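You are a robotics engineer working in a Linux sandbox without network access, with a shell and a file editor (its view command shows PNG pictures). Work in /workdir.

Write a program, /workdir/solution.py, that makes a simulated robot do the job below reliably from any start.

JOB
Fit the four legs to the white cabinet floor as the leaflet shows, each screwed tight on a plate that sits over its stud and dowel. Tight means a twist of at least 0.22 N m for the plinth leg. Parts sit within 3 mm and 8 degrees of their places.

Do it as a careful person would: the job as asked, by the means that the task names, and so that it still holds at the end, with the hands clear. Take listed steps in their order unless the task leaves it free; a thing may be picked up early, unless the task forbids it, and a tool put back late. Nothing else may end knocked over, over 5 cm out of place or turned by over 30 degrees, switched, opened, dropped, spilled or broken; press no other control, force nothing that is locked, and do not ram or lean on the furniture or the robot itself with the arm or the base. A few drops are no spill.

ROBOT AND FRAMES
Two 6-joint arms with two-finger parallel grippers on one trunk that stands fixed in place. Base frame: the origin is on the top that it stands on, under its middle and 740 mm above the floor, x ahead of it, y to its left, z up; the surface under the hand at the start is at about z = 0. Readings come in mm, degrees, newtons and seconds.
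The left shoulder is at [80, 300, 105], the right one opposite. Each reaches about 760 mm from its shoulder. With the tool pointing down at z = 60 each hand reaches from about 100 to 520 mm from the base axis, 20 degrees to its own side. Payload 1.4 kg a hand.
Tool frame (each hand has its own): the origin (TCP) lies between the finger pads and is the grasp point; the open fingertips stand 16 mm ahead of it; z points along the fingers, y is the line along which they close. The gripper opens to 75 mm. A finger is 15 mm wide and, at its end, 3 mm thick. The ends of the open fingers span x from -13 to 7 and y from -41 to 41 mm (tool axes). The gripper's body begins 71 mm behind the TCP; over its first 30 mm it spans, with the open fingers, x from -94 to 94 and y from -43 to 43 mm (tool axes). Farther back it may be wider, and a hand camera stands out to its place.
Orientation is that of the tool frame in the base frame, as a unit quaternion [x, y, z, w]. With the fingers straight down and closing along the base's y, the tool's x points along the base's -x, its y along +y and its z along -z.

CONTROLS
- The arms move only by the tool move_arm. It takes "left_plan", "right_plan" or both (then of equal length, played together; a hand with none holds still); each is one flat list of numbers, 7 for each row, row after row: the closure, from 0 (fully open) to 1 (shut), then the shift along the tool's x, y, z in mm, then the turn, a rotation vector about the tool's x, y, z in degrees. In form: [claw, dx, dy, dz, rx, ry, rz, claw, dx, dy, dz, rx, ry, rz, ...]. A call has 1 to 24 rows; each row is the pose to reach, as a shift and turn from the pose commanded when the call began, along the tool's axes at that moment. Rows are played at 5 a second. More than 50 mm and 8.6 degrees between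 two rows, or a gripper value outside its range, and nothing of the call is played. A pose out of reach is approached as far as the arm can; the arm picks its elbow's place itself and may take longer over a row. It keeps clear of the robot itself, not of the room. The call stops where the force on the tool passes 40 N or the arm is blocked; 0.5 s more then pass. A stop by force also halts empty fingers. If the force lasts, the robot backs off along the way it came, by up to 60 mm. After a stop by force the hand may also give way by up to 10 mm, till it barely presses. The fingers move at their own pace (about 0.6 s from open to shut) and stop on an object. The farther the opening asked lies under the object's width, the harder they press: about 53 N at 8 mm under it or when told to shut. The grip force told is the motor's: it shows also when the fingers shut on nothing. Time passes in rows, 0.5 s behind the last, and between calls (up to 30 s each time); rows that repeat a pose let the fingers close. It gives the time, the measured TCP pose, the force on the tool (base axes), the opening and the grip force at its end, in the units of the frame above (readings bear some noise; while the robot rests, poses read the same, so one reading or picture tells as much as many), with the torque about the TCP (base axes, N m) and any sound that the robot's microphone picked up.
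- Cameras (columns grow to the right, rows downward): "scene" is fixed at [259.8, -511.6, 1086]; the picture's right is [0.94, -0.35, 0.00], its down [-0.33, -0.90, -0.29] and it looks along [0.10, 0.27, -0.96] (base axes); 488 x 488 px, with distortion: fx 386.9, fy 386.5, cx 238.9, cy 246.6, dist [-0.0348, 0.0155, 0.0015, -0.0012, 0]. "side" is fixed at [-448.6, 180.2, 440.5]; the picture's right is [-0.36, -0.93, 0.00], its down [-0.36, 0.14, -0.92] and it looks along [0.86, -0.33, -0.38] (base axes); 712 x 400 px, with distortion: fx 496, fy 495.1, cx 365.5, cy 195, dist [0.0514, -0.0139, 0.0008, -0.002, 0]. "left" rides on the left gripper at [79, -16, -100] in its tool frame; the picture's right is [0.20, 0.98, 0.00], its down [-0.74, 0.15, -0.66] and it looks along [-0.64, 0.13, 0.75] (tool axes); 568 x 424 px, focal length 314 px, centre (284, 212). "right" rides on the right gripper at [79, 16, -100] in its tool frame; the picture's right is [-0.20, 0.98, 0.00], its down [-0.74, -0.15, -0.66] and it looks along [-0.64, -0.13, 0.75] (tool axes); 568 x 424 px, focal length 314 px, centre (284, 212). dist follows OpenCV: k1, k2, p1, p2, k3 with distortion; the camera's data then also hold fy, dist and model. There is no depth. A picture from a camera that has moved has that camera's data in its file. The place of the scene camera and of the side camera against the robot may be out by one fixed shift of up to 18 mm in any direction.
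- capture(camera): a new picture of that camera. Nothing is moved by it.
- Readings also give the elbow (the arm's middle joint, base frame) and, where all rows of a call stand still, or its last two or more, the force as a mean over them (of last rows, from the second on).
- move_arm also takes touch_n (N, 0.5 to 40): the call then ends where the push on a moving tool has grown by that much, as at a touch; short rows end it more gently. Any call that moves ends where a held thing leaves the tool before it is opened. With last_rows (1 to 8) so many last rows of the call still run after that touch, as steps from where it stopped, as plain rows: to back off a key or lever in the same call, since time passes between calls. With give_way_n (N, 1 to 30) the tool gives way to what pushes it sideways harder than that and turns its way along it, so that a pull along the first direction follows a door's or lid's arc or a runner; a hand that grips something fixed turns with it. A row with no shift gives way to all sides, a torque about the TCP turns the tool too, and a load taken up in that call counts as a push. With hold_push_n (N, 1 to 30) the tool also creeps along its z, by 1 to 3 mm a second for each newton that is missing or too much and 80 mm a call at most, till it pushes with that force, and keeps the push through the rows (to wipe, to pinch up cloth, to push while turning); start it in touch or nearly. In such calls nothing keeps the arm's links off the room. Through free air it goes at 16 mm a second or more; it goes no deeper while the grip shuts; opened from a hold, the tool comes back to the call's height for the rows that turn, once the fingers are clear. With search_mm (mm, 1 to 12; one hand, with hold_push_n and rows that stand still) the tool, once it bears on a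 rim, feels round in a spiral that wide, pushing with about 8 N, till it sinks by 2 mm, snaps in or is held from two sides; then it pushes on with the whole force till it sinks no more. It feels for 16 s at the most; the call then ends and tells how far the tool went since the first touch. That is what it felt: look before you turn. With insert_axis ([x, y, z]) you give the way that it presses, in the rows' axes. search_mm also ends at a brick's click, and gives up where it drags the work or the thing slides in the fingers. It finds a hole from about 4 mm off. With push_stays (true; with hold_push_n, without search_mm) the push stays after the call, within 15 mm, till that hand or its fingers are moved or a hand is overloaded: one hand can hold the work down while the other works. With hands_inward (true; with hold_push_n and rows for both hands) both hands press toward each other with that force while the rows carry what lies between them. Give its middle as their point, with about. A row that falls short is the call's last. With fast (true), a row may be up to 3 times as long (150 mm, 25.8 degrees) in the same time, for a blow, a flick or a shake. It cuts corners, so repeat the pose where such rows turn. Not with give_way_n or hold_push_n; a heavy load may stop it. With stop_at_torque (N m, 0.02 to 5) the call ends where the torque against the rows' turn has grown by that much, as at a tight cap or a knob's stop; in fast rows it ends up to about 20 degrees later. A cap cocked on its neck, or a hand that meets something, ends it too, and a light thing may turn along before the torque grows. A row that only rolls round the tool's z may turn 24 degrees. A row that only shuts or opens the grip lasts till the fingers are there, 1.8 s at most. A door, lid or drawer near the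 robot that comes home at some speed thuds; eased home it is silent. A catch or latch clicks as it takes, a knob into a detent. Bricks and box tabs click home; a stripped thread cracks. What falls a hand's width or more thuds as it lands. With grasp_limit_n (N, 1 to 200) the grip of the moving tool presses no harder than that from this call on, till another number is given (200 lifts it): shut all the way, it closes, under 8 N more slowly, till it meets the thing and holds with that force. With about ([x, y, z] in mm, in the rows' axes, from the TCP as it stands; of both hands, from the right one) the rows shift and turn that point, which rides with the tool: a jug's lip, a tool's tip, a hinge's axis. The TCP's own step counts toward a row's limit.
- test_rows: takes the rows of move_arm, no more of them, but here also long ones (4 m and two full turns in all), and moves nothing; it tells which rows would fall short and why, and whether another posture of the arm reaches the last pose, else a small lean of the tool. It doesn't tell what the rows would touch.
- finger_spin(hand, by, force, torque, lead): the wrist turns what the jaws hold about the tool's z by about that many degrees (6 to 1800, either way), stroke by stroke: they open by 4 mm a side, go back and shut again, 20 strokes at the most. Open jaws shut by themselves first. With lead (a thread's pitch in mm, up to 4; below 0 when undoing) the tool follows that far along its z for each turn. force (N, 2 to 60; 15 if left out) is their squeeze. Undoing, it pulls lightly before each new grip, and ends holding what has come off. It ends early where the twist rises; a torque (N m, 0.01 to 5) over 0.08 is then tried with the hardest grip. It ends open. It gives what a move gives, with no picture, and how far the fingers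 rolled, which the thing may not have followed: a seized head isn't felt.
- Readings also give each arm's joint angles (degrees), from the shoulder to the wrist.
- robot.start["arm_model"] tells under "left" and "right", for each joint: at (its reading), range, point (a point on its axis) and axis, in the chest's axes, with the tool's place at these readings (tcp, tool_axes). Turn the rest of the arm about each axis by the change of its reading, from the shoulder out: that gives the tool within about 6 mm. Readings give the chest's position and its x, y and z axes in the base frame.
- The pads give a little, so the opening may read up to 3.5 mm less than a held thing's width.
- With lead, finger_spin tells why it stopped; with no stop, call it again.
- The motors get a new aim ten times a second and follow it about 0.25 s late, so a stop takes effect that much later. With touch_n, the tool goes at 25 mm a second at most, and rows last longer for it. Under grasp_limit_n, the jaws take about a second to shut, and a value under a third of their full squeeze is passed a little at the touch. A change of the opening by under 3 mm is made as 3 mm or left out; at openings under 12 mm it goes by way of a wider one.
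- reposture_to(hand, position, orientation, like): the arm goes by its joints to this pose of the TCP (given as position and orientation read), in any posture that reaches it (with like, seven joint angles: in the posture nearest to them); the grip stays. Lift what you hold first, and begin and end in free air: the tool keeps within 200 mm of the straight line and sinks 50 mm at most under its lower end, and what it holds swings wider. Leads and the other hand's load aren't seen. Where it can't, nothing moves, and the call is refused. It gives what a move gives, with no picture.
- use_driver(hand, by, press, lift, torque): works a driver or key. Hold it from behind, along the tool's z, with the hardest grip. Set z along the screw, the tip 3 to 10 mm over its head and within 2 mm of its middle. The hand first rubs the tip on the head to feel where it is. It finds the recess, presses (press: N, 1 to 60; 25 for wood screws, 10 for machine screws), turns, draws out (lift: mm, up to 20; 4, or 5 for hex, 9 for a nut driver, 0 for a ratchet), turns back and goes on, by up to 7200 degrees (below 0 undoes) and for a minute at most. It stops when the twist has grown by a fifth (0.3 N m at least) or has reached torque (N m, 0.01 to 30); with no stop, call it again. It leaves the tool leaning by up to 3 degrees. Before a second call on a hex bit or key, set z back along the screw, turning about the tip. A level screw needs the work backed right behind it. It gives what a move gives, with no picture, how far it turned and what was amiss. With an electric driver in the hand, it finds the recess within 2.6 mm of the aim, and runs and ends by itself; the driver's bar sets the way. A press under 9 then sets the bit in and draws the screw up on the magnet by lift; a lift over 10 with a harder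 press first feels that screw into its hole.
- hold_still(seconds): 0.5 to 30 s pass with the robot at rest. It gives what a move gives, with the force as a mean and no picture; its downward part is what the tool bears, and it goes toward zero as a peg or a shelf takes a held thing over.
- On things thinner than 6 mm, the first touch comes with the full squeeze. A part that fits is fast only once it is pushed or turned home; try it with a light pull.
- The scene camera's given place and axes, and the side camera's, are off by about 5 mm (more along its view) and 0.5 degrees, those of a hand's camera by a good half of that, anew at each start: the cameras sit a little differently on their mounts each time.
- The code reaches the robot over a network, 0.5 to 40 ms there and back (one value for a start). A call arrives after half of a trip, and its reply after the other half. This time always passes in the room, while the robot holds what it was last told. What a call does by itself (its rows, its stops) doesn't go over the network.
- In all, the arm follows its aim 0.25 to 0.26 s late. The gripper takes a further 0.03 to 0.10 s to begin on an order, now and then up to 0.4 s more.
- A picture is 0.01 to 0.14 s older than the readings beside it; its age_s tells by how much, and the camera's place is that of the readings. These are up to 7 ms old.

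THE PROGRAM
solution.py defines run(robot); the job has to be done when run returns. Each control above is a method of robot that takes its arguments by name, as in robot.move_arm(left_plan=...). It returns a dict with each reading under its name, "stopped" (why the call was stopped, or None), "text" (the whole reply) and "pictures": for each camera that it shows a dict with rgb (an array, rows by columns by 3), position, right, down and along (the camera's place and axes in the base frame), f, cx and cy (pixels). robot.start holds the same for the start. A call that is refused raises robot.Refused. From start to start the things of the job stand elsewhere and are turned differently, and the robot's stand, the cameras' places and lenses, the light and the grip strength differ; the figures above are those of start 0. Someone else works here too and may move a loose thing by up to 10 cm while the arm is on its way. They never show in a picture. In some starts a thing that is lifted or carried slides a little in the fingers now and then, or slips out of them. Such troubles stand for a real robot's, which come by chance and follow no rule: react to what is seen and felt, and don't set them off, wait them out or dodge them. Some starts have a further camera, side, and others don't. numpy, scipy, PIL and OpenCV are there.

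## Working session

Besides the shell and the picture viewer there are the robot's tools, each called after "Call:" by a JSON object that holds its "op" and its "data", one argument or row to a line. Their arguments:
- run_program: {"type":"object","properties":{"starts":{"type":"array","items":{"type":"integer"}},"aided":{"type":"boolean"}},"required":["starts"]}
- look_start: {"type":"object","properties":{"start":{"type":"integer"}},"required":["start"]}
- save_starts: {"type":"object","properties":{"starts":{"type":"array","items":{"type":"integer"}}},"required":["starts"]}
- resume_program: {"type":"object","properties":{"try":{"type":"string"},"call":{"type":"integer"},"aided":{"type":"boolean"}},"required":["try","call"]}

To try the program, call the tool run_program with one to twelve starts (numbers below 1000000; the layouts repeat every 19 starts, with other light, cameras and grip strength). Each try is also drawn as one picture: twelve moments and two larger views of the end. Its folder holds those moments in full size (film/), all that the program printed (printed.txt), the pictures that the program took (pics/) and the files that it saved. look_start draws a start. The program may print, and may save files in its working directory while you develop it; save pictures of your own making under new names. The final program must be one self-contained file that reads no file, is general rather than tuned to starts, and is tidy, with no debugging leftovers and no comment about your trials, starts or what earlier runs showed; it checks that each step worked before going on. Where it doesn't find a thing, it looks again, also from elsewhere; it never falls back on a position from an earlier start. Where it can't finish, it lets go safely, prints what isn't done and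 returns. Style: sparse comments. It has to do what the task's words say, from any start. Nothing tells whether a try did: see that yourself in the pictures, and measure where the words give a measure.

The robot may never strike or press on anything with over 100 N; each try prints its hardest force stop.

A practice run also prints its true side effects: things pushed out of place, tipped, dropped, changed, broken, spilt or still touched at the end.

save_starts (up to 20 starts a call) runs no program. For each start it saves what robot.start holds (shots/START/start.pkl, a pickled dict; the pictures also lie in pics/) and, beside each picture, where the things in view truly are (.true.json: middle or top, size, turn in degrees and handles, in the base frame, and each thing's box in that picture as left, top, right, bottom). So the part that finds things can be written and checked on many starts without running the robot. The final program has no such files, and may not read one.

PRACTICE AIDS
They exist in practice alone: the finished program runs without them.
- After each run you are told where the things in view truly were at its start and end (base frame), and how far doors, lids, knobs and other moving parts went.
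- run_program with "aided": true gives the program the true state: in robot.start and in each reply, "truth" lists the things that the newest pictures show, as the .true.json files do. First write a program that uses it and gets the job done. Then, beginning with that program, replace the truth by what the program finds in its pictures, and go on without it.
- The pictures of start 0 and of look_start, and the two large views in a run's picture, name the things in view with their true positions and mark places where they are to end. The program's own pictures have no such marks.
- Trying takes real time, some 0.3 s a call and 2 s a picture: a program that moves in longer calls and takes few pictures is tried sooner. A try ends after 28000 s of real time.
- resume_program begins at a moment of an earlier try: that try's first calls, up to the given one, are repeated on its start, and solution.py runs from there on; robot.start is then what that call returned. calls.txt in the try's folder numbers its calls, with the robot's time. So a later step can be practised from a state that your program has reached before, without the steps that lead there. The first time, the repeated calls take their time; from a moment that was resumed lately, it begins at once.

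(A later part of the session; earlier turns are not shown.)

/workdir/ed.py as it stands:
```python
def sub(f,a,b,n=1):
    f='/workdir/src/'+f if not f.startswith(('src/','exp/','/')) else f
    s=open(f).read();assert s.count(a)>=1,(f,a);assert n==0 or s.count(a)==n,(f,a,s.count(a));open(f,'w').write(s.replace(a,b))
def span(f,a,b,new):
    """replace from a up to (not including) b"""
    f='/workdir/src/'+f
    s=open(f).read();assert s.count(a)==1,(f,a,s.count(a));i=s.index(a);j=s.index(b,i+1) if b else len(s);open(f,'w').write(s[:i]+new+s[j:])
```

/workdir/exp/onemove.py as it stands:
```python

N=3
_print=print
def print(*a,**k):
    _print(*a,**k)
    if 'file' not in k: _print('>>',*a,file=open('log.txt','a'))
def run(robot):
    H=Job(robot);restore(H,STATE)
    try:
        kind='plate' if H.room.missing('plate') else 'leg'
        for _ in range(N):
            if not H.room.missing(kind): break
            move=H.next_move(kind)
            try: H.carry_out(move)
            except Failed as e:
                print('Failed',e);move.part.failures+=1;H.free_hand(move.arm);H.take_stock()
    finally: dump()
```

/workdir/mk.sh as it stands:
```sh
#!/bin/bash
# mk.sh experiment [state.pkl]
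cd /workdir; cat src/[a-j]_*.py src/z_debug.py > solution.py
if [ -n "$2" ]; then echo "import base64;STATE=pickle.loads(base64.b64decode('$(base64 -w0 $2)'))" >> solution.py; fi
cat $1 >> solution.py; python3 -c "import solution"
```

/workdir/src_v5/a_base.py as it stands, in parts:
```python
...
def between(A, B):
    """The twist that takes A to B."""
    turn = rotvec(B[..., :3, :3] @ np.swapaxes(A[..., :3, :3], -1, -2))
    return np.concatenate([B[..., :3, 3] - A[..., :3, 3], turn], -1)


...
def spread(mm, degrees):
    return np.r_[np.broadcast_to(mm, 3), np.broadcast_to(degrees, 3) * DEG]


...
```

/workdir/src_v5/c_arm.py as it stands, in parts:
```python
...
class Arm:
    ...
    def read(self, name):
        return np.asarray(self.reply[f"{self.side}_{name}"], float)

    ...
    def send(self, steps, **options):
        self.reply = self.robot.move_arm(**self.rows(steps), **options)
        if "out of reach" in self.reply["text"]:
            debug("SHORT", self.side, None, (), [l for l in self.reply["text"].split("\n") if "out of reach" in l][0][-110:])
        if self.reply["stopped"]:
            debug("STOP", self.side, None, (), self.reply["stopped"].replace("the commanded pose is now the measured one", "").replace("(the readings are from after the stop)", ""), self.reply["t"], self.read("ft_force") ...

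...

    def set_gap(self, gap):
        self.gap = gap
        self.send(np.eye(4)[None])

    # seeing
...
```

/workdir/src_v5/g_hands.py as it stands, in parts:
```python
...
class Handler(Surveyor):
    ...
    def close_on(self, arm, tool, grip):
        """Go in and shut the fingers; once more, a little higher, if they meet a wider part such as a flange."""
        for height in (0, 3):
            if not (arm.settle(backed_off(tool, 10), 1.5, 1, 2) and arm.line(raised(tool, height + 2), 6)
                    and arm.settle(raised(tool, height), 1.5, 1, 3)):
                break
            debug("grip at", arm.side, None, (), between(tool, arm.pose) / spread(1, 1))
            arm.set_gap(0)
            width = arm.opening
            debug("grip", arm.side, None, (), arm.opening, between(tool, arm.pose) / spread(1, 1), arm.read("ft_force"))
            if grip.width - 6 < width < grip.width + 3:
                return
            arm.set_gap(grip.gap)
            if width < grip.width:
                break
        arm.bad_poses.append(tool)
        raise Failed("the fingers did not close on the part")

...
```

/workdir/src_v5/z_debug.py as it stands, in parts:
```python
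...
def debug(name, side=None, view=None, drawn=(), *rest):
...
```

Call:
{"op": "run_program", "data": {
  "starts": [231,232,233,237,241,243,244,228,246,251]
}}

```text
start 231: the program ran to its end; ended at 1267 s after 1060 calls; force stops 0; side effects: none; picture: runs/042_start231/film.png
truly, at the start (base frame, mm): leg plate middle [309.0, 563.0, 9.0], turned 88.0 degrees; leg plate middle [134.0, 520.0, 9.0], turned 117.0 degrees; leg plate middle [363.0, 67.0, 9.0], turned 32.0 degrees; leg plate middle [33.0, 128.0, 9.0], turned -159.0 degrees; plinth leg middle [311.0, 769.0, 20.0], turned -86.0 degrees; plinth leg middle [149.0, 698.0, 20.0], turned -180.0 degrees; plinth leg middle [124.0, 210.0, 20.0], turned 153.0 degrees; plinth leg middle [464.0, -9.0, 20.0], turned -23.0 degrees; leaflet middle [573.0, 420.0, 133.0], turned -88.0 degrees; leg stand middle [367.0, -56.0, 13.0], turned -70.0 degrees; brad box middle [670.0, -230.0, 18.0], turned -73.0 degrees; leg stand middle [300.0, 695.0, 13.0], turned -90.0 degrees
truly, at the end (base frame, mm): leg plate middle [232.0, 208.0, 27.0], turned -90.0 degrees; leg plate middle [378.0, 451.0, 27.0], turned 91.0 degrees; leg plate middle [233.0, 452.0, 27.0], turned 90.0 degrees; leg plate middle [376.0, 208.0, 27.0], turned -90.0 degrees; plinth leg middle [233.0, 218.0, 79.0], turned 128.0 degrees; plinth leg middle [377.0, 218.0, 79.0], turned 173.0 degrees; plinth leg middle [377.0, 442.0, 79.0], turned 73.0 degrees; plinth leg middle [233.0, 442.0, 79.0], turned -82.0 degrees; leg stand middle [300.0, 695.0, 13.0], turned -90.0 degrees
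All four legs are tight on their plates.

start 232: the program ran to its end; ended at 1444 s after 1186 calls; force stops 1, the hardest at 40 N; side effects: none; picture: runs/042_start232/film.png
truly, at the start (base frame, mm): leg plate middle [33.0, 162.0, 9.0], turned -146.0 degrees; leg plate middle [501.0, 267.0, 9.0], turned -162.0 degrees; leg plate middle [213.0, -462.0, 9.0], turned 112.0 degrees; leg plate middle [181.0, -239.0, 9.0], turned 11.0 degrees; plinth leg middle [303.0, 509.0, 21.0], turned 122.0 degrees; plinth leg middle [208.0, 455.0, 20.0], turned 113.0 degrees; plinth leg middle [338.0, -198.0, 20.0], turned -101.0 degrees; plinth leg middle [524.0, -507.0, 20.0], turned -85.0 degrees; leg stand middle [367.0, -369.0, 13.0], turned -109.0 degrees; leg stand middle [279.0, 389.0, 13.0], turned -91.0 degrees; leaflet middle [642.0, -9.0, 133.0], turned -79.0 degrees; brad box middle [670.0, -530.0, 18.0], turned -73.0 degrees; pine offcut middle [670.0, 610.0, 10.0], turned -121.0 degrees
truly, at the end (base frame, mm): leg plate middle [233.0, 151.0, 27.0], turned 90.0 degrees; leg plate middle [377.0, 152.0, 27.0], turned 90.0 degrees; leg plate middle [233.0, -92.0, 27.0], turned -90.0 degrees; leg plate middle [377.0, -91.0, 27.0], turned -91.0 degrees; plinth leg middle [377.0, 142.0, 79.0], turned 170.0 degrees; plinth leg middle [233.0, -82.0, 79.0], turned -97.0 degrees; plinth leg middle [233.0, 142.0, 79.0], turned -98.0 degrees; plinth leg middle [377.0, -82.0, 79.0], turned 127.0 degrees; leg stand middle [279.0, 389.0, 13.0], turned -91.0 degrees
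Trying again: no free way for the right arm.
All four legs are tight on their plates.

start 233: the program ran to its end; ended at 1540 s after 1212 calls; force stops 0; side effects: none; picture: runs/042_start233/film.png
truly, at the start (base frame, mm): leg plate middle [446.0, 205.0, 9.0], turned -139.0 degrees; leg plate middle [140.0, 39.0, 9.0], turned -114.0 degrees; leg plate middle [231.0, -248.0, 9.0], turned -103.0 degrees; leg plate middle [429.0, -238.0, 9.0], turned 70.0 degrees; plinth leg middle [431.0, 341.0, 20.0], turned 138.0 degrees; plinth leg middle [144.0, 355.0, 21.0], turned 80.0 degrees; plinth leg middle [359.0, -450.0, 20.0], turned -128.0 degrees; plinth leg middle [80.0, -50.0, 20.0], turned 5.0 degrees; leg stand middle [300.0, -335.0, 13.0], turned -90.0 degrees; leg stand middle [300.0, 395.0, 13.0], turned -90.0 degrees; leaflet middle [633.0, 127.0, 133.0], turned -83.0 degrees; brad box middle [670.0, -530.0, 18.0], turned -73.0 degrees; pine offcut middle [670.0, 610.0, 10.0], turned -121.0 degrees
truly, at the end (base frame, mm): leg plate middle [377.0, 152.0, 27.0], turned 90.0 degrees; leg plate middle [232.0, -91.0, 27.0], turned -89.0 degrees; leg plate middle [377.0, -92.0, 27.0], turned -90.0 degrees; leg plate middle [233.0, 151.0, 27.0], turned 90.0 degrees; plinth leg middle [233.0, 142.0, 79.0], turned -172.0 degrees; plinth leg middle [377.0, -82.0, 79.0], turned 148.0 degrees; plinth leg middle [377.0, 142.0, 79.0], turned 46.0 degrees; plinth leg middle [233.0, -82.0, 79.0], turned -6.0 degrees; leg stand middle [300.0, 395.0, 13.0], turned -90.0 degrees; leg stand middle [300.0, -335.0, 13.0], turned -90.0 degrees
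Trying again: the fingers did not close on the part.
All four legs are tight on their plates.

start 237: the program ran to its end; ended at 1378 s after 1105 calls; force stops 0; side effects: none; picture: runs/042_start237/film.png
truly, at the start (base frame, mm): leg plate middle [286.0, 444.0, 9.0], turned 125.0 degrees; leg plate middle [157.0, 206.0, 9.0], turned 47.0 degrees; leg plate middle [127.0, -110.0, 9.0], turned 24.0 degrees; leg plate middle [250.0, -234.0, 9.0], turned -176.0 degrees; plinth leg middle [260.0, 310.0, 20.0], turned -105.0 degrees; plinth leg middle [555.0, 265.0, 20.0], turned 149.0 degrees; plinth leg middle [332.0, -320.0, 20.0], turned -20.0 degrees; plinth leg middle [533.0, -248.0, 20.0], turned -135.0 degrees; leg stand middle [372.0, 338.0, 13.0], turned -97.0 degrees; leg stand middle [379.0, -372.0, 13.0], turned -68.0 degrees; leaflet middle [551.0, -6.0, 133.0], turned -100.0 degrees; brad box middle [670.0, -530.0, 18.0], turned -73.0 degrees; pine offcut middle [670.0, 610.0, 10.0], turned -121.0 degrees
truly, at the end (base frame, mm): leg plate middle [232.0, 151.0, 27.0], turned 89.0 degrees; leg plate middle [376.0, 152.0, 27.0], turned 90.0 degrees; leg plate middle [234.0, -92.0, 27.0], turned -90.0 degrees; leg plate middle [377.0, -91.0, 27.0], turned -90.0 degrees; plinth leg middle [233.0, 142.0, 78.0], turned 38.0 degrees; plinth leg middle [377.0, 142.0, 79.0], turned -167.0 degrees; plinth leg middle [233.0, -82.0, 79.0], turned -153.0 degrees; plinth leg middle [377.0, -82.0, 79.0], turned 120.0 degrees
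All four legs are tight on their plates.

start 241: the program ran to its end; ended at 1263 s after 1034 calls; force stops 0; side effects: none; picture: runs/042_start241/film.png
truly, at the start (base frame, mm): leg plate middle [219.0, -74.0, 9.0], turned -167.0 degrees; leg plate middle [319.0, -26.0, 9.0], turned -51.0 degrees; leg plate middle [348.0, -476.0, 9.0], turned -5.0 degrees; leg plate middle [634.0, -379.0, 9.0], turned 56.0 degrees; plinth leg middle [86.0, -156.0, 20.0], turned 139.0 degrees; plinth leg middle [72.0, 87.0, 20.0], turned -104.0 degrees; plinth leg middle [511.0, -448.0, 21.0], turned -51.0 degrees; plinth leg middle [701.0, -398.0, 20.0], turned -84.0 degrees; pine offcut middle [255.0, 410.0, 10.0], turned -76.0 degrees; leaflet middle [550.0, 17.0, 133.0], turned -48.0 degrees; leg stand middle [145.0, -4.0, 13.0], turned -45.0 degrees
truly, at the end (base frame, mm): leg plate middle [371.0, -122.0, 27.0], turned 133.0 degrees; leg plate middle [442.0, -395.0, 27.0], turned -45.0 degrees; leg plate middle [270.0, -222.0, 27.0], turned 136.0 degrees; leg plate middle [544.0, -293.0, 27.0], turned -45.0 degrees; plinth leg middle [276.0, -230.0, 79.0], turned -118.0 degrees; plinth leg middle [378.0, -128.0, 79.0], turned -113.0 degrees; plinth leg middle [435.0, -388.0, 79.0], turned -59.0 degrees; plinth leg middle [537.0, -286.0, 79.0], turned 1.0 degrees; sanding block middle [-35.0, 700.0, 14.0], turned -28.0 degrees; pine offcut middle [255.0, 410.0, 10.0], turned -76.0 degrees
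Trying again: the leg slipped out of the right hand.
All four legs are tight on their plates.

start 243: the program ran to its end; ended at 1366 s after 1104 calls; force stops 0; side effects: none; picture: runs/042_start243/film.png
truly, at the start (base frame, mm): leg plate middle [159.0, -140.0, 9.0], turned 174.0 degrees; leg plate middle [256.0, 70.0, 9.0], turned -85.0 degrees; leg plate middle [344.0, -430.0, 9.0], turned -38.0 degrees; leg plate middle [715.0, -301.0, 9.0], turned -141.0 degrees; plinth leg middle [349.0, 3.0, 20.0], turned 72.0 degrees; plinth leg middle [124.0, 75.0, 20.0], turned 39.0 degrees; plinth leg middle [627.0, -641.0, 20.0], turned -111.0 degrees; plinth leg middle [764.0, -494.0, 20.0], turned 53.0 degrees; pine offcut middle [255.0, 410.0, 10.0], turned -76.0 degrees; leaflet middle [570.0, -6.0, 133.0], turned -41.0 degrees; leg stand middle [146.0, -4.0, 13.0], turned -46.0 degrees
truly, at the end (base frame, mm): leg plate middle [371.0, -121.0, 27.0], turned 135.0 degrees; leg plate middle [270.0, -223.0, 27.0], turned 134.0 degrees; leg plate middle [442.0, -395.0, 27.0], turned -46.0 degrees; leg plate middle [543.0, -293.0, 27.0], turned -45.0 degrees; plinth leg middle [276.0, -230.0, 79.0], turned -143.0 degrees; plinth leg middle [378.0, -128.0, 79.0], turned -174.0 degrees; plinth leg middle [435.0, -388.0, 79.0], turned -116.0 degrees; plinth leg middle [537.0, -286.0, 79.0], turned -147.0 degrees; sanding block middle [-35.0, 700.0, 14.0], turned -28.0 degrees; pine offcut middle [255.0, 410.0, 10.0], turned -76.0 degrees
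Trying again: the right arm does not reach.
All four legs are tight on their plates.

start 244: the program ran to its end; ended at 1193 s after 930 calls; force stops 0; side effects: none; picture: runs/042_start244/film.png
truly, at the start (base frame, mm): leg plate middle [365.0, 584.0, 9.0], turned -74.0 degrees; leg plate middle [146.0, 532.0, 9.0], turned 81.0 degrees; leg plate middle [112.0, 79.0, 9.0], turned -127.0 degrees; leg plate middle [455.0, 118.0, 9.0], turned 4.0 degrees; plinth leg middle [167.0, 698.0, 20.0], turned 135.0 degrees; plinth leg middle [376.0, 806.0, 20.0], turned 73.0 degrees; plinth leg middle [147.0, -137.0, 20.0], turned 139.0 degrees; plinth leg middle [266.0, -66.0, 28.0], turned -2.0 degrees; leaflet middle [602.0, 413.0, 133.0], turned -102.0 degrees; brad box middle [670.0, -230.0, 18.0], turned -73.0 degrees; leg stand middle [244.0, -49.0, 13.0], turned -70.0 degrees
truly, at the end (base frame, mm): leg plate middle [233.0, 451.0, 27.0], turned 88.0 degrees; leg plate middle [377.0, 451.0, 27.0], turned 89.0 degrees; leg plate middle [377.0, 208.0, 27.0], turned -90.0 degrees; leg plate middle [232.0, 208.0, 27.0], turned -90.0 degrees; plinth leg middle [233.0, 218.0, 79.0], turned -122.0 degrees; plinth leg middle [377.0, 442.0, 78.0], turned -175.0 degrees; plinth leg middle [377.0, 218.0, 79.0], turned 107.0 degrees; plinth leg middle [233.0, 442.0, 79.0], turned -131.0 degrees
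All four legs are tight on their plates.

start 228: the program ran to its end; ended at 1319 s after 1085 calls; force stops 0; side effects: none; picture: runs/042_start228/film.png
truly, at the start (base frame, mm): leg plate middle [206.0, 179.0, 9.0], turned 41.0 degrees; leg plate middle [-4.0, -117.0, 9.0], turned -120.0 degrees; leg plate middle [673.0, -525.0, 9.0], turned -35.0 degrees; leg plate middle [532.0, -332.0, 9.0], turned -137.0 degrees; plinth leg middle [97.0, 93.0, 20.0], turned 78.0 degrees; plinth leg middle [329.0, 122.0, 20.0], turned -103.0 degrees; plinth leg middle [486.0, -448.0, 20.0], turned -160.0 degrees; plinth leg middle [383.0, -494.0, 20.0], turned -122.0 degrees; pine offcut middle [184.0, 481.0, 10.0], turned -76.0 degrees; leg stand middle [150.0, -12.0, 13.0], turned -44.0 degrees; leaflet middle [626.0, -73.0, 133.0], turned -45.0 degrees; leg stand middle [590.0, -449.0, 13.0], turned -45.0 degrees
truly, at the end (base frame, mm): leg plate middle [371.0, -325.0, 27.0], turned -44.0 degrees; leg plate middle [200.0, -152.0, 27.0], turned 135.0 degrees; leg plate middle [472.0, -223.0, 27.0], turned -43.0 degrees; leg plate middle [301.0, -51.0, 27.0], turned 135.0 degrees; plinth leg middle [466.0, -216.0, 79.0], turned -61.0 degrees; plinth leg middle [308.0, -57.0, 79.0], turned 68.0 degrees; plinth leg middle [364.0, -317.0, 79.0], turned 138.0 degrees; plinth leg middle [206.0, -159.0, 79.0], turned -132.0 degrees; sanding block middle [-106.0, 771.0, 14.0], turned -28.0 degrees; pine offcut middle [184.0, 481.0, 10.0], turned -76.0 degrees
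Trying again: the fingers did not close on the part.
All four legs are tight on their plates.

start 246: the program ran to its end; ended at 1340 s after 1104 calls; force stops 1, the hardest at 40 N; side effects: none; picture: runs/042_start246/film.png
truly, at the start (base frame, mm): leg plate middle [281.0, 163.0, 9.0], turned 31.0 degrees; leg plate middle [345.0, 35.0, 9.0], turned 133.0 degrees; leg plate middle [492.0, -432.0, 9.0], turned -142.0 degrees; leg plate middle [674.0, -291.0, 9.0], turned 156.0 degrees; plinth leg middle [251.0, 0.0, 20.0], turned 114.0 degrees; plinth leg middle [159.0, -204.0, 20.0], turned -21.0 degrees; plinth leg middle [482.0, -540.0, 20.0], turned 144.0 degrees; plinth leg middle [743.0, -546.0, 20.0], turned -66.0 degrees; pine offcut middle [255.0, 481.0, 10.0], turned -76.0 degrees; leaflet middle [601.0, 50.0, 133.0], turned -46.0 degrees; leg stand middle [145.0, 67.0, 13.0], turned -45.0 degrees; leg stand middle [604.0, -510.0, 13.0], turned -73.0 degrees
truly, at the end (base frame, mm): leg plate middle [442.0, -324.0, 27.0], turned -46.0 degrees; leg plate middle [269.0, -153.0, 27.0], turned 135.0 degrees; leg plate middle [371.0, -51.0, 27.0], turned 134.0 degrees; leg plate middle [543.0, -222.0, 27.0], turned -44.0 degrees; plinth leg middle [378.0, -57.0, 79.0], turned -173.0 degrees; plinth leg middle [276.0, -159.0, 79.0], turned -42.0 degrees; plinth leg middle [435.0, -317.0, 79.0], turned -160.0 degrees; plinth leg middle [537.0, -216.0, 78.0], turned -155.0 degrees; sanding block middle [-35.0, 771.0, 14.0], turned -28.0 degrees; pine offcut middle [255.0, 481.0, 10.0], turned -76.0 degrees
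All four legs are tight on their plates.

start 251: the program ran to its end; ended at 1374 s after 1102 calls; force stops 1, the hardest at 49 N; side effects: none; picture: runs/042_start251/film.png
truly, at the start (base frame, mm): leg plate middle [33.0, 162.0, 9.0], turned -146.0 degrees; leg plate middle [501.0, 267.0, 9.0], turned -162.0 degrees; leg plate middle [213.0, -462.0, 9.0], turned 112.0 degrees; leg plate middle [181.0, -239.0, 9.0], turned 11.0 degrees; plinth leg middle [303.0, 509.0, 21.0], turned 122.0 degrees; plinth leg middle [208.0, 455.0, 20.0], turned 113.0 degrees; plinth leg middle [338.0, -198.0, 20.0], turned -101.0 degrees; plinth leg middle [524.0, -507.0, 20.0], turned -85.0 degrees; leg stand middle [367.0, -369.0, 13.0], turned -109.0 degrees; leg stand middle [279.0, 389.0, 13.0], turned -91.0 degrees; leaflet middle [642.0, -9.0, 133.0], turned -79.0 degrees; brad box middle [670.0, -530.0, 18.0], turned -73.0 degrees; pine offcut middle [670.0, 610.0, 10.0], turned -121.0 degrees
truly, at the end (base frame, mm): leg plate middle [233.0, 152.0, 27.0], turned 91.0 degrees; leg plate middle [377.0, 152.0, 27.0], turned 90.0 degrees; leg plate middle [232.0, -91.0, 27.0], turned -90.0 degrees; leg plate middle [377.0, -91.0, 27.0], turned -91.0 degrees; plinth leg middle [377.0, 142.0, 79.0], turned -149.0 degrees; plinth leg middle [233.0, -82.0, 78.0], turned -108.0 degrees; plinth leg middle [233.0, 142.0, 79.0], turned 81.0 degrees; plinth leg middle [377.0, -82.0, 79.0], turned -98.0 degrees; leg stand middle [279.0, 389.0, 13.0], turned -91.0 degrees
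All four legs are tight on their plates.
```

```bash
cd /workdir && for s in 232 246 251; do echo == $s; grep -B3 -A1 "STOP" runs/042_start$s/log.txt | grep -vE "twist|torque grew|^--" | grep -B3 -A1 STOP | cut -c1-215 | sed 's/stopped in row//; s/the force on the tool passed its limit at/F/'; done; for s in 233 228; do echo == $s; grep -B6 "did not close" runs/042_start$s/log.txt | cut -c1-170; done; echo == 243; grep -B6 "not reach" runs/042_start243/log.txt | cut -c1-170; grep -c MEET runs/042_*/log.txt | tr '\n' ' ' | sed 's/runs.042_start//g;s/.log.txt//g'
```

```text
== 232
22 locate  30 plate 0.98 1.00 [ 1.21  5.77 -0.39] [ 1.   17.61]
23 near left 1.00 1.00 [-0.17 -0.31  0.57]
 grip at left [ 0.22 -0.06 -0.15 -0.26 -0.04  0.05]
 STOP left  1 (left hand): F 40 N ;  150.30 [ 0.1  1.8 -0.4] [0.05 0.03 0.01] q [-59.6  27.4  89.4  63.    0.3   1. ] [259.  -3.  41.]
 grip left 38.40 [-0.58  0.33  1.   -0.25  0.22 -0.3 ] [ 0.1  1.8 -0.4]
== 246
18 locate  30 plate 0.99 1.00 [-1.1  -3.19 -2.85] [ 1.   -2.86]
19 near right 0.99 1.00 [0.1  1.3  0.47]
 grip at right [-0.29  0.   -1.1   0.02  0.12 -0.05]
 STOP right  1 (right hand): F 40 N ;  124.90 [-4.9  0.6 -0.7] [-0.03 -0.05  0.02] q [-15.2  44.8  64.4  64.6  -7.8 -52.3] [ 507. -425.   23.]
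 grip right 38.30 [ 0.4  -0.31  2.88 -0.16 -0.07 -0.03] [-4.9  0.6 -0.7]
== 251
51 locate  30 plate 0.98 1.00 [ 0.54 -0.3  -1.06] [ 1.   -1.05]
52 near right 0.98 1.00 [ 0.92 -0.13 -0.02]
 grip at right [-0.03 -0.1  -0.14 -0.12 -0.15  0.04]
 STOP right  1 (right hand): F 49 N ;  330.10 [ 2.5 -1.7  1.6] [ 0.05  0.06 -0.01] q [-51.    5.9 122.1  52.    0.2  17.5] [ 200. -452.   22.]
 grip right 48.90 [-0.15 -0.68  1.23 -0.16  0.17 -0.12] [ 2.5 -1.7  1.6]
== 233
 MOVE left leg [140. 362.  20.] cost 13.6 tilt -116 h 38 seat None [202.   5.  33.] t 1272.00
 arrive left [-0.12 -0.3   0.7   0.06  0.01  0.2 ]
132 locate  30 leg 0.87 1.00 [-0.61  0.05  2.53] [ 0.14 16.94]
133 near left 0.87 1.00 [ 0.7  -0.16 -0.27]
 SHORT left hed as far as the arm can: row 1 (row 1: the arm would meet the robot's body; short by 5.0 mm and 0.0 degrees)
 STOP left stopped in row 1 (left hand): the arm was blocked (hand on something outside);  1285.10 [-0.2  0.8  1.4] [-0.01  0.1   0.04] q [ 16.8   9.5 131.1  73.9  -6.7  
>> Trying again: the fingers did not close on the part.
== 228
 MOVE right plate [ 529. -316.    9.] cost 3.4 tilt 20 h 15 seat 0 [294. -50.  18.] t 58.20
 arrive right [ 0.01  0.55  0.44 -0.12 -0.49  0.18]
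9 locate  30 plate 0.99 1.00 [-0.67 -1.64 -2.14] [ 1.   -2.14]
10 near right 0.99 1.00 [ 0.09  0.05 -0.17]
 grip at right [-0.12 -0.38 -1.51 -0.01 -0.18 -0.2 ]
 grip right 0.00 [-0.31 -0.46  1.23 -0.55 -0.15 -0.06] [ 0.4 -1.1  0.8]
>> Trying again: the fingers did not close on the part.
== 243
 arrive right [ 0.61  1.29  2.61 -0.11 -0.23  0.03]
50 locate  30 plate 0.97 1.00 [-0.02 -0.91 -2.48] [ 1.   -2.49]
51 near right 0.82 1.00 [ 0.03 -2.99 -0.02]
 grip at right [-0.36 -0.63 -1.09 -0.26  0.15 -0.1 ]
 grip right 36.40 [ 1.77 -0.61  0.52 -0.31 -0.36 -0.22] [-0.6 -0.1  1. ]
52 hold right 0.82 0.86 [ 6.79 -2.02 -7.84] [18.15 -0.81 14.38] 36.40
>> Trying again: the right arm does not reach.
228:0 231:0 232:4 233:0 237:0 241:0 243:0 244:0 246:0 251:1 
```

```bash
cd /workdir && python3 - <<'E'
from ed import *
sub('c_arm.py','''    def set_gap(self, gap):
        self.gap = gap
        self.send(np.eye(4)[None])
''','''    def set_gap(self, gap, gently=False):
        self.gap = gap
        self.send(np.eye(4)[None], grasp_limit_n=15 if gently else 200)
''')
span('g_hands.py','''            debug("grip at"''','''            arm.set_gap(grip.gap)''','''            arm.set_gap(0, gently=True)
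            debug("touch", arm.side, None, (), arm.opening, between(tool, arm.pose) / spread(1, 1), arm.read("grasp_force"), arm.reply["t"])
            if arm.opening < grip.width + 6:
                arm.set_gap(0)
            width = arm.opening
            debug("grip", arm.side, None, (), arm.opening, between(tool, arm.pose) / spread(1, 1), arm.read("grasp_force"), arm.reply["t"])
            if grip.width - 6 < width < grip.width + 3:
                return
''')
sub('exp/onemove.py','N=3','N=4')
E
grep -n "def close_on" -A24 src/g_hands.py | grep -v debug; ls runs/042_start251/*.pkl | tr '\n' ' ' | sed 's/runs.042_start251.//g'; grep -B4 "^51 locate" runs/042_start251/log.txt | grep MOVE; grep -E "^[0-9]+ 3(1[0-9]|2[0-2])\.[0-9] s capture" runs/042_start251/calls.txt
```

```text
114:    def close_on(self, arm, tool, grip):
115-        """Go in and shut the fingers; once more, a little higher, if they meet a wider part such as a flange."""
116-        for height in (0, 3):
117-            if not (arm.settle(backed_off(tool, 10), 1.5, 1, 2) and arm.line(raised(tool, height + 2), 6)
118-                    and arm.settle(raised(tool, height), 1.5, 1, 3)):
119-                break
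120-            arm.set_gap(0, gently=True)
122-            if arm.opening < grip.width + 6:
123-                arm.set_gap(0)
124-            width = arm.opening
126-            if grip.width - 6 < width < grip.width + 3:
127-                return
128-            arm.set_gap(grip.gap)
129-            if width < grip.width:
130-                break
131-        arm.bad_poses.append(tool)
132-        raise Failed("the fingers did not close on the part")
133-
134-    def measure_hold(self, arm):
135-        """See how the part now sits in the fingers. Gives the view, with the part covered."""
136-        part = arm.part
137-        part.pose = arm.load
138-        view = self.look_at(arm, part)
log.pkl s0091.pkl s0145.pkl s0214.pkl s0250.pkl s0259.pkl s0309.pkl s0317.pkl s0390.pkl s0423.pkl s0447.pkl s0497.pkl s0660.pkl s0699.pkl s0866.pkl s0899.pkl s0937.pkl s1116.pkl s1152.pkl s1196.pkl  MOVE right plate [ 199. -452.    9.] cost 3.0 tilt 0 h 13 seat 3 [226. -61.  18.] t 317.90
286 317.9 s capture
```

```bash
cd /workdir && ./mk.sh exp/onemove.py runs/042_start251/s0317.pkl
```

```text
(no output)
```

Call:
{"op": "resume_program", "data": {
  "try": "042_start251",
  "call": 286
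}}

```text
start 251: the program ran to its end; ended at 372 s after 60 calls; force stops 0; side effects: none; picture: runs/043_start251/film.png
truly, at the start (base frame, mm): leg plate middle [33.0, 162.0, 9.0], turned -146.0 degrees; leg plate middle [501.0, 267.0, 9.0], turned -162.0 degrees; leg plate middle [213.0, -462.0, 9.0], turned 112.0 degrees; leg plate middle [181.0, -239.0, 9.0], turned 11.0 degrees; plinth leg middle [303.0, 509.0, 21.0], turned 122.0 degrees; plinth leg middle [208.0, 455.0, 20.0], turned 113.0 degrees; plinth leg middle [338.0, -198.0, 20.0], turned -101.0 degrees; plinth leg middle [524.0, -507.0, 20.0], turned -85.0 degrees; leg stand middle [367.0, -369.0, 13.0], turned -109.0 degrees; leg stand middle [279.0, 389.0, 13.0], turned -91.0 degrees; leaflet middle [642.0, -9.0, 133.0], turned -79.0 degrees; brad box middle [670.0, -530.0, 18.0], turned -73.0 degrees; pine offcut middle [670.0, 610.0, 10.0], turned -121.0 degrees
truly, at the end (base frame, mm): leg plate middle [233.0, 152.0, 27.0], turned 91.0 degrees; leg plate middle [377.0, 152.0, 27.0], turned 90.0 degrees; leg plate middle [233.0, -92.0, 27.0], turned -91.0 degrees; leg plate middle [377.0, -91.0, 27.0], turned -91.0 degrees; plinth leg middle [303.0, 509.0, 21.0], turned 122.0 degrees; plinth leg middle [208.0, 455.0, 20.0], turned 113.0 degrees; plinth leg middle [338.0, -198.0, 20.0], turned -101.0 degrees; plinth leg middle [524.0, -507.0, 20.0], turned -85.0 degrees; leg stand middle [367.0, -369.0, 13.0], turned -109.0 degrees; leg stand middle [279.0, 389.0, 13.0], turned -91.0 degrees; leaflet middle [642.0, -9.0, 133.0], turned -79.0 degrees
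```

```bash
cd /workdir && grep -E "MOVE|touch|grip|STOP|>>" runs/043_start251/log.txt | cut -c1-170 | head -30
```

```text
 MOVE right plate [ 199. -452.    9.] cost 3.0 tilt 0 h 13 seat 3 [226. -61.  18.] t 317.90
 touch right 39.00 [ 0.38  0.17 -0.64  0.11 -0.03 -0.3 ] 12.3 330.40
 grip right 38.40 [-0.14 -0.23 -0.64  0.11 -0.03 -0.3 ] 51.4 331.10
```

```bash
cd /workdir && rm -rf src_v6 && cp -r src src_v6 && python3 final.py && python3 -c "import solution" && wc -l solution.py && cp solution.py sol_v6_final.py && grep -nE "debug|save\(|open\(|pickle|truth|aided|start [0-9]" solution.py; grep -nE "#" solution.py | grep -v "# ------" | cut -c1-170; md5sum solution.py
```

```text
1975 lines 0 0 0 1
1974 solution.py
974:        """How a part that was measured so lies in truth, unless it rests on something unknown."""
128:    reversed: float = 0.6      # how much an edge counts whose outer side is the darker one, as in a shadow
164:# The board's x points to the leaflet. A seat is the pose of a fitted plate, its tail over the dowel.
195:# While plates or legs are being fitted: how the loose parts can lie, and in how many turns each is tried.
334:    match: float            # share of the visible outline that lies on an edge
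335:    seen: float             # share of the outline that is visible
687:# What the readings miss: the base's shift, joint offsets, sag per N m of three joints, the camera's mount.
787:    # moving
850:    # seeing
893:CLUTTER = 28.0      # things lower than this are not looked for
895:SURE = 0.45         # what scores less in a picture is seldom a part
896:BENCH = np.array([(-420, -760), (490, 760)])     # its corners, seen from the board
1299:# For a leg that lies far off or close to something: with the fingertips, or by the tube.
1305:# For a plate that lies upside down.
1310:BENT_ELBOW = 52 * DEG     # with a straighter elbow the joints' friction reads as a large force
1355:    take: np.ndarray        # the tool's pose in the part's frame
1367:        self.leeway = 0.0       # by how much the usual distances may be undercut
1709:THREAD_DEPTH = 4.5      # a leg set on its stud stands this far above its final height
1710:TIGHT = 0.7             # N m as read: the 0.22 that are asked for, the wrist's friction, and a margin
797182619fc521529e00d88e50c7fce0  solution.py
```

Call:
{"op": "run_program", "data": {
  "starts": [304,305,306,307,308,309,310,311,312,313]
}}

```text
start 304: the program ran to its end; ended at 1360 s after 1154 calls; force stops 0; side effects: none; picture: runs/044_start304/film.png
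truly, at the start (base frame, mm): leg plate middle [206.0, 179.0, 9.0], turned 41.0 degrees; leg plate middle [-4.0, -117.0, 9.0], turned -120.0 degrees; leg plate middle [673.0, -525.0, 9.0], turned -35.0 degrees; leg plate middle [532.0, -332.0, 9.0], turned -137.0 degrees; plinth leg middle [97.0, 93.0, 20.0], turned 78.0 degrees; plinth leg middle [329.0, 122.0, 20.0], turned -103.0 degrees; plinth leg middle [486.0, -448.0, 20.0], turned -160.0 degrees; plinth leg middle [383.0, -494.0, 20.0], turned -122.0 degrees; pine offcut middle [184.0, 481.0, 10.0], turned -76.0 degrees; leg stand middle [150.0, -12.0, 13.0], turned -44.0 degrees; leaflet middle [626.0, -73.0, 133.0], turned -45.0 degrees; leg stand middle [590.0, -449.0, 13.0], turned -45.0 degrees
truly, at the end (base frame, mm): leg plate middle [472.0, -223.0, 27.0], turned -44.0 degrees; leg plate middle [200.0, -152.0, 27.0], turned 136.0 degrees; leg plate middle [371.0, -325.0, 27.0], turned -44.0 degrees; leg plate middle [300.0, -51.0, 27.0], turned 135.0 degrees; plinth leg middle [466.0, -216.0, 79.0], turned -131.0 degrees; plinth leg middle [308.0, -57.0, 79.0], turned 18.0 degrees; plinth leg middle [364.0, -317.0, 79.0], turned -178.0 degrees; plinth leg middle [206.0, -159.0, 79.0], turned -129.0 degrees; pine offcut middle [184.0, 481.0, 10.0], turned -76.0 degrees
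Trying again: the leg did not go down to its thread.
Trying again: the leg did not go down to its thread.
All four legs are tight on their plates.

start 305: the program ran to its end; ended at 1724 s after 1357 calls; force stops 1, the hardest at 40 N; side effects: none; picture: runs/044_start305/film.png
truly, at the start (base frame, mm): leg plate middle [113.0, 146.0, 9.0], turned -141.0 degrees; leg plate middle [163.0, 552.0, 9.0], turned -148.0 degrees; leg plate middle [453.0, -330.0, 9.0], turned 28.0 degrees; leg plate middle [76.0, -96.0, 9.0], turned 90.0 degrees; plinth leg middle [364.0, 535.0, 20.0], turned 98.0 degrees; plinth leg middle [227.0, 272.0, 20.0], turned 58.0 degrees; plinth leg middle [391.0, -235.0, 20.0], turned -123.0 degrees; plinth leg middle [144.0, -134.0, 20.0], turned 28.0 degrees; leg stand middle [328.0, 415.0, 13.0], turned -67.0 degrees; leg stand middle [244.0, -198.0, 13.0], turned -67.0 degrees; leaflet middle [557.0, 116.0, 133.0], turned -84.0 degrees; brad box middle [670.0, -480.0, 18.0], turned -73.0 degrees
truly, at the end (base frame, mm): leg plate middle [377.0, 202.0, 27.0], turned 90.0 degrees; leg plate middle [376.0, -42.0, 27.0], turned -90.0 degrees; leg plate middle [233.0, -42.0, 27.0], turned -90.0 degrees; leg plate middle [233.0, 202.0, 27.0], turned 90.0 degrees; plinth leg middle [377.0, -32.0, 79.0], turned 165.0 degrees; plinth leg middle [377.0, 192.0, 79.0], turned -155.0 degrees; plinth leg middle [233.0, 192.0, 79.0], turned 122.0 degrees; plinth leg middle [233.0, -32.0, 79.0], turned 179.0 degrees; leg stand middle [328.0, 415.0, 13.0], turned -67.0 degrees
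Trying again: the fingers did not close on the part.
Trying again: the plate slipped out of the right hand.
Trying again: the leg slipped out of the left hand.
Trying again: the leg slipped out of the left hand.
Trying again: the leg slipped out of the left hand.
All four legs are tight on their plates.

start 306: the program ran to its end; ended at 1197 s after 948 calls; force stops 0; side effects: none; picture: runs/044_start306/film.png
truly, at the start (base frame, mm): leg plate middle [447.0, 97.0, 9.0], turned 81.0 degrees; leg plate middle [95.0, 124.0, 9.0], turned 70.0 degrees; leg plate middle [279.0, -188.0, 9.0], turned 82.0 degrees; leg plate middle [449.0, -139.0, 9.0], turned 109.0 degrees; plinth leg middle [191.0, 533.0, 20.0], turned 120.0 degrees; plinth leg middle [195.0, 293.0, 20.0], turned -131.0 degrees; plinth leg middle [398.0, -243.0, 20.0], turned 91.0 degrees; plinth leg middle [270.0, -371.0, 20.0], turned -142.0 degrees; leg stand middle [300.0, -285.0, 13.0], turned -90.0 degrees; leg stand middle [300.0, 445.0, 13.0], turned -90.0 degrees; leaflet middle [595.0, 172.0, 133.0], turned -91.0 degrees; brad box middle [670.0, -480.0, 18.0], turned -73.0 degrees
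truly, at the end (base frame, mm): leg plate middle [377.0, 202.0, 27.0], turned 90.0 degrees; leg plate middle [233.0, 201.0, 27.0], turned 89.0 degrees; leg plate middle [377.0, -42.0, 27.0], turned -89.0 degrees; leg plate middle [233.0, -41.0, 27.0], turned -90.0 degrees; plinth leg middle [377.0, -32.0, 79.0], turned 102.0 degrees; plinth leg middle [377.0, 192.0, 79.0], turned 81.0 degrees; plinth leg middle [233.0, 192.0, 79.0], turned 131.0 degrees; plinth leg middle [233.0, -32.0, 79.0], turned -107.0 degrees; leg stand middle [300.0, 445.0, 13.0], turned -90.0 degrees
All four legs are tight on their plates.

start 307: the program ran to its end; ended at 1205 s after 994 calls; force stops 0; side effects: none; picture: runs/044_start307/film.png
truly, at the start (base frame, mm): leg plate middle [309.0, 563.0, 9.0], turned 88.0 degrees; leg plate middle [134.0, 520.0, 9.0], turned 117.0 degrees; leg plate middle [363.0, 67.0, 9.0], turned 32.0 degrees; leg plate middle [33.0, 128.0, 9.0], turned -159.0 degrees; plinth leg middle [311.0, 769.0, 20.0], turned -86.0 degrees; plinth leg middle [149.0, 698.0, 20.0], turned -180.0 degrees; plinth leg middle [124.0, 210.0, 20.0], turned 153.0 degrees; plinth leg middle [464.0, -9.0, 20.0], turned -23.0 degrees; leaflet middle [573.0, 420.0, 133.0], turned -88.0 degrees; leg stand middle [367.0, -56.0, 13.0], turned -70.0 degrees; brad box middle [670.0, -230.0, 18.0], turned -73.0 degrees; leg stand middle [300.0, 695.0, 13.0], turned -90.0 degrees
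truly, at the end (base frame, mm): leg plate middle [233.0, 451.0, 27.0], turned 91.0 degrees; leg plate middle [377.0, 452.0, 27.0], turned 90.0 degrees; leg plate middle [377.0, 209.0, 27.0], turned -90.0 degrees; leg plate middle [233.0, 208.0, 27.0], turned -90.0 degrees; plinth leg middle [233.0, 218.0, 79.0], turned 148.0 degrees; plinth leg middle [377.0, 218.0, 79.0], turned -163.0 degrees; plinth leg middle [377.0, 442.0, 79.0], turned -19.0 degrees; plinth leg middle [233.0, 442.0, 79.0], turned -59.0 degrees; leg stand middle [300.0, 695.0, 13.0], turned -90.0 degrees
All four legs are tight on their plates.

start 308: the program ran to its end; ended at 1402 s after 1125 calls; force stops 0; side effects: none; picture: runs/044_start308/film.png
truly, at the start (base frame, mm): leg plate middle [33.0, 162.0, 9.0], turned -146.0 degrees; leg plate middle [501.0, 267.0, 9.0], turned -162.0 degrees; leg plate middle [213.0, -462.0, 9.0], turned 112.0 degrees; leg plate middle [181.0, -239.0, 9.0], turned 11.0 degrees; plinth leg middle [303.0, 509.0, 21.0], turned 122.0 degrees; plinth leg middle [208.0, 455.0, 20.0], turned 113.0 degrees; plinth leg middle [338.0, -198.0, 20.0], turned -101.0 degrees; plinth leg middle [524.0, -507.0, 20.0], turned -85.0 degrees; leg stand middle [367.0, -369.0, 13.0], turned -109.0 degrees; leg stand middle [279.0, 389.0, 13.0], turned -91.0 degrees; leaflet middle [642.0, -9.0, 133.0], turned -79.0 degrees; brad box middle [670.0, -530.0, 18.0], turned -73.0 degrees; pine offcut middle [670.0, 610.0, 10.0], turned -121.0 degrees
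truly, at the end (base frame, mm): leg plate middle [376.0, -91.0, 27.0], turned -89.0 degrees; leg plate middle [233.0, 151.0, 27.0], turned 90.0 degrees; leg plate middle [233.0, -92.0, 27.0], turned -89.0 degrees; leg plate middle [377.0, 152.0, 27.0], turned 88.0 degrees; plinth leg middle [377.0, 142.0, 79.0], turned 166.0 degrees; plinth leg middle [233.0, -82.0, 78.0], turned -120.0 degrees; plinth leg middle [233.0, 142.0, 79.0], turned 122.0 degrees; plinth leg middle [377.0, -82.0, 79.0], turned 96.0 degrees; leg stand middle [279.0, 389.0, 13.0], turned -91.0 degrees
Trying again: the plate has slid too far to be fitted.
Trying again: the leg slipped out of the left hand.
All four legs are tight on their plates.

start 309: the program ran to its end; ended at 1754 s after 1327 calls; force stops 0; side effects: none; picture: runs/044_start309/film.png
truly, at the start (base frame, mm): leg plate middle [446.0, 205.0, 9.0], turned -139.0 degrees; leg plate middle [140.0, 39.0, 9.0], turned -114.0 degrees; leg plate middle [231.0, -248.0, 9.0], turned -103.0 degrees; leg plate middle [429.0, -238.0, 9.0], turned 70.0 degrees; plinth leg middle [431.0, 341.0, 20.0], turned 138.0 degrees; plinth leg middle [144.0, 355.0, 21.0], turned 80.0 degrees; plinth leg middle [359.0, -450.0, 20.0], turned -128.0 degrees; plinth leg middle [80.0, -50.0, 20.0], turned 5.0 degrees; leg stand middle [300.0, -335.0, 13.0], turned -90.0 degrees; leg stand middle [300.0, 395.0, 13.0], turned -90.0 degrees; leaflet middle [633.0, 127.0, 133.0], turned -83.0 degrees; brad box middle [670.0, -530.0, 18.0], turned -73.0 degrees; pine offcut middle [670.0, 610.0, 10.0], turned -121.0 degrees
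truly, at the end (base frame, mm): leg plate middle [377.0, 152.0, 27.0], turned 90.0 degrees; leg plate middle [233.0, -92.0, 27.0], turned -90.0 degrees; leg plate middle [377.0, -92.0, 27.0], turned -90.0 degrees; leg plate middle [233.0, 151.0, 27.0], turned 90.0 degrees; plinth leg middle [233.0, 142.0, 79.0], turned -173.0 degrees; plinth leg middle [377.0, -82.0, 79.0], turned -87.0 degrees; plinth leg middle [377.0, 142.0, 79.0], turned 43.0 degrees; plinth leg middle [233.0, -82.0, 79.0], turned 14.0 degrees; leg stand middle [300.0, 395.0, 13.0], turned -90.0 degrees; leg stand middle [300.0, -335.0, 13.0], turned -90.0 degrees
Trying again: the leg slipped out of the left hand.
Trying again: the fingers did not close on the part.
All four legs are tight on their plates.

start 310: the program ran to its end; ended at 1217 s after 966 calls; force stops 0; side effects: none; picture: runs/044_start310/film.png
truly, at the start (base frame, mm): leg plate middle [432.0, 426.0, 9.0], turned -47.0 degrees; leg plate middle [408.0, 248.0, 9.0], turned -111.0 degrees; leg plate middle [180.0, -153.0, 9.0], turned 121.0 degrees; leg plate middle [322.0, -179.0, 9.0], turned 140.0 degrees; plinth leg middle [181.0, 398.0, 27.0], turned -31.0 degrees; plinth leg middle [153.0, 496.0, 20.0], turned 158.0 degrees; plinth leg middle [112.0, -122.0, 21.0], turned 74.0 degrees; plinth leg middle [301.0, -288.0, 20.0], turned -37.0 degrees; leg stand middle [199.0, -282.0, 13.0], turned -89.0 degrees; leg stand middle [157.0, 431.0, 13.0], turned -67.0 degrees; brad box middle [620.0, -480.0, 18.0], turned -73.0 degrees; leaflet middle [574.0, -19.0, 133.0], turned -89.0 degrees; pine offcut middle [620.0, 660.0, 10.0], turned -121.0 degrees
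truly, at the end (base frame, mm): leg plate middle [327.0, -41.0, 27.0], turned -90.0 degrees; leg plate middle [327.0, 202.0, 27.0], turned 90.0 degrees; leg plate middle [184.0, 201.0, 27.0], turned 91.0 degrees; leg plate middle [184.0, -41.0, 27.0], turned -91.0 degrees; plinth leg middle [327.0, 192.0, 79.0], turned -96.0 degrees; plinth leg middle [183.0, 192.0, 79.0], turned -164.0 degrees; plinth leg middle [183.0, -32.0, 78.0], turned -23.0 degrees; plinth leg middle [327.0, -32.0, 79.0], turned -129.0 degrees; leg stand middle [157.0, 431.0, 13.0], turned -67.0 degrees; leg stand middle [199.0, -282.0, 13.0], turned -89.0 degrees
All four legs are tight on their plates.

start 311: the program ran to its end; ended at 1288 s after 1024 calls; force stops 0; side effects: none; picture: runs/044_start311/film.png
truly, at the start (base frame, mm): leg plate middle [333.0, 505.0, 9.0], turned -27.0 degrees; leg plate middle [222.0, 278.0, 9.0], turned 146.0 degrees; leg plate middle [255.0, -234.0, 9.0], turned 159.0 degrees; leg plate middle [540.0, -304.0, 9.0], turned 56.0 degrees; plinth leg middle [412.0, 360.0, 20.0], turned 152.0 degrees; plinth leg middle [384.0, 257.0, 20.0], turned -148.0 degrees; plinth leg middle [204.0, -452.0, 20.0], turned -91.0 degrees; plinth leg middle [115.0, -450.0, 20.0], turned -118.0 degrees; leg stand middle [324.0, 393.0, 13.0], turned -90.0 degrees; leg stand middle [219.0, -368.0, 13.0], turned -97.0 degrees; leaflet middle [613.0, 36.0, 133.0], turned -95.0 degrees; brad box middle [670.0, -530.0, 18.0], turned -73.0 degrees; pine offcut middle [670.0, 610.0, 10.0], turned -121.0 degrees
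truly, at the end (base frame, mm): leg plate middle [233.0, -91.0, 27.0], turned -90.0 degrees; leg plate middle [377.0, 151.0, 27.0], turned 90.0 degrees; leg plate middle [233.0, 151.0, 27.0], turned 91.0 degrees; leg plate middle [377.0, -92.0, 27.0], turned -91.0 degrees; plinth leg middle [233.0, 142.0, 79.0], turned -134.0 degrees; plinth leg middle [233.0, -82.0, 79.0], turned 129.0 degrees; plinth leg middle [377.0, -82.0, 79.0], turned 25.0 degrees; plinth leg middle [377.0, 142.0, 79.0], turned 5.0 degrees; leg stand middle [219.0, -368.0, 13.0], turned -97.0 degrees; leg stand middle [324.0, 393.0, 13.0], turned -90.0 degrees
All four legs are tight on their plates.

start 312: the program ran to its end; ended at 1209 s after 969 calls; force stops 0; side effects: none; picture: runs/044_start312/film.png
truly, at the start (base frame, mm): leg plate middle [69.0, 507.0, 9.0], turned 47.0 degrees; leg plate middle [457.0, 629.0, 9.0], turned 126.0 degrees; leg plate middle [237.0, 72.0, 9.0], turned 68.0 degrees; leg plate middle [376.0, 92.0, 9.0], turned 67.0 degrees; plinth leg middle [198.0, 796.0, 20.0], turned -177.0 degrees; plinth leg middle [367.0, 560.0, 20.0], turned 16.0 degrees; plinth leg middle [211.0, -162.0, 20.0], turned -46.0 degrees; plinth leg middle [493.0, -64.0, 20.0], turned -33.0 degrees; leaflet middle [585.0, 322.0, 133.0], turned -93.0 degrees; leg stand middle [363.0, -30.0, 13.0], turned -89.0 degrees; brad box middle [670.0, -230.0, 18.0], turned -73.0 degrees
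truly, at the end (base frame, mm): leg plate middle [233.0, 452.0, 27.0], turned 89.0 degrees; leg plate middle [377.0, 451.0, 27.0], turned 90.0 degrees; leg plate middle [232.0, 209.0, 27.0], turned -90.0 degrees; leg plate middle [377.0, 208.0, 27.0], turned -89.0 degrees; plinth leg middle [377.0, 442.0, 79.0], turned -169.0 degrees; plinth leg middle [233.0, 442.0, 79.0], turned -125.0 degrees; plinth leg middle [377.0, 218.0, 79.0], turned -82.0 degrees; plinth leg middle [233.0, 218.0, 79.0], turned 159.0 degrees; leg stand middle [201.0, 723.0, 13.0], turned -94.0 degrees
Trying again: the fingers did not close on the part.
Trying again: the leg slipped out of the left hand.
All four legs are tight on their plates.

start 313: the program ran to its end; ended at 1453 s after 1152 calls; force stops 0; side effects: none; picture: runs/044_start313/film.png
truly, at the start (base frame, mm): leg plate middle [286.0, 444.0, 9.0], turned 125.0 degrees; leg plate middle [157.0, 206.0, 9.0], turned 47.0 degrees; leg plate middle [127.0, -110.0, 9.0], turned 24.0 degrees; leg plate middle [250.0, -234.0, 9.0], turned -176.0 degrees; plinth leg middle [260.0, 310.0, 20.0], turned -105.0 degrees; plinth leg middle [555.0, 265.0, 20.0], turned 149.0 degrees; plinth leg middle [332.0, -320.0, 20.0], turned -20.0 degrees; plinth leg middle [533.0, -248.0, 20.0], turned -135.0 degrees; leg stand middle [372.0, 338.0, 13.0], turned -97.0 degrees; leg stand middle [379.0, -372.0, 13.0], turned -68.0 degrees; leaflet middle [551.0, -6.0, 133.0], turned -100.0 degrees; brad box middle [670.0, -530.0, 18.0], turned -73.0 degrees; pine offcut middle [670.0, 610.0, 10.0], turned -121.0 degrees
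truly, at the end (base frame, mm): leg plate middle [232.0, 151.0, 27.0], turned 89.0 degrees; leg plate middle [376.0, 152.0, 27.0], turned 90.0 degrees; leg plate middle [233.0, -92.0, 27.0], turned -90.0 degrees; leg plate middle [377.0, -91.0, 27.0], turned -91.0 degrees; plinth leg middle [233.0, 142.0, 79.0], turned 168.0 degrees; plinth leg middle [377.0, 142.0, 79.0], turned -163.0 degrees; plinth leg middle [233.0, -82.0, 79.0], turned -156.0 degrees; plinth leg middle [377.0, -82.0, 79.0], turned 167.0 degrees
All four legs are tight on their plates.
```

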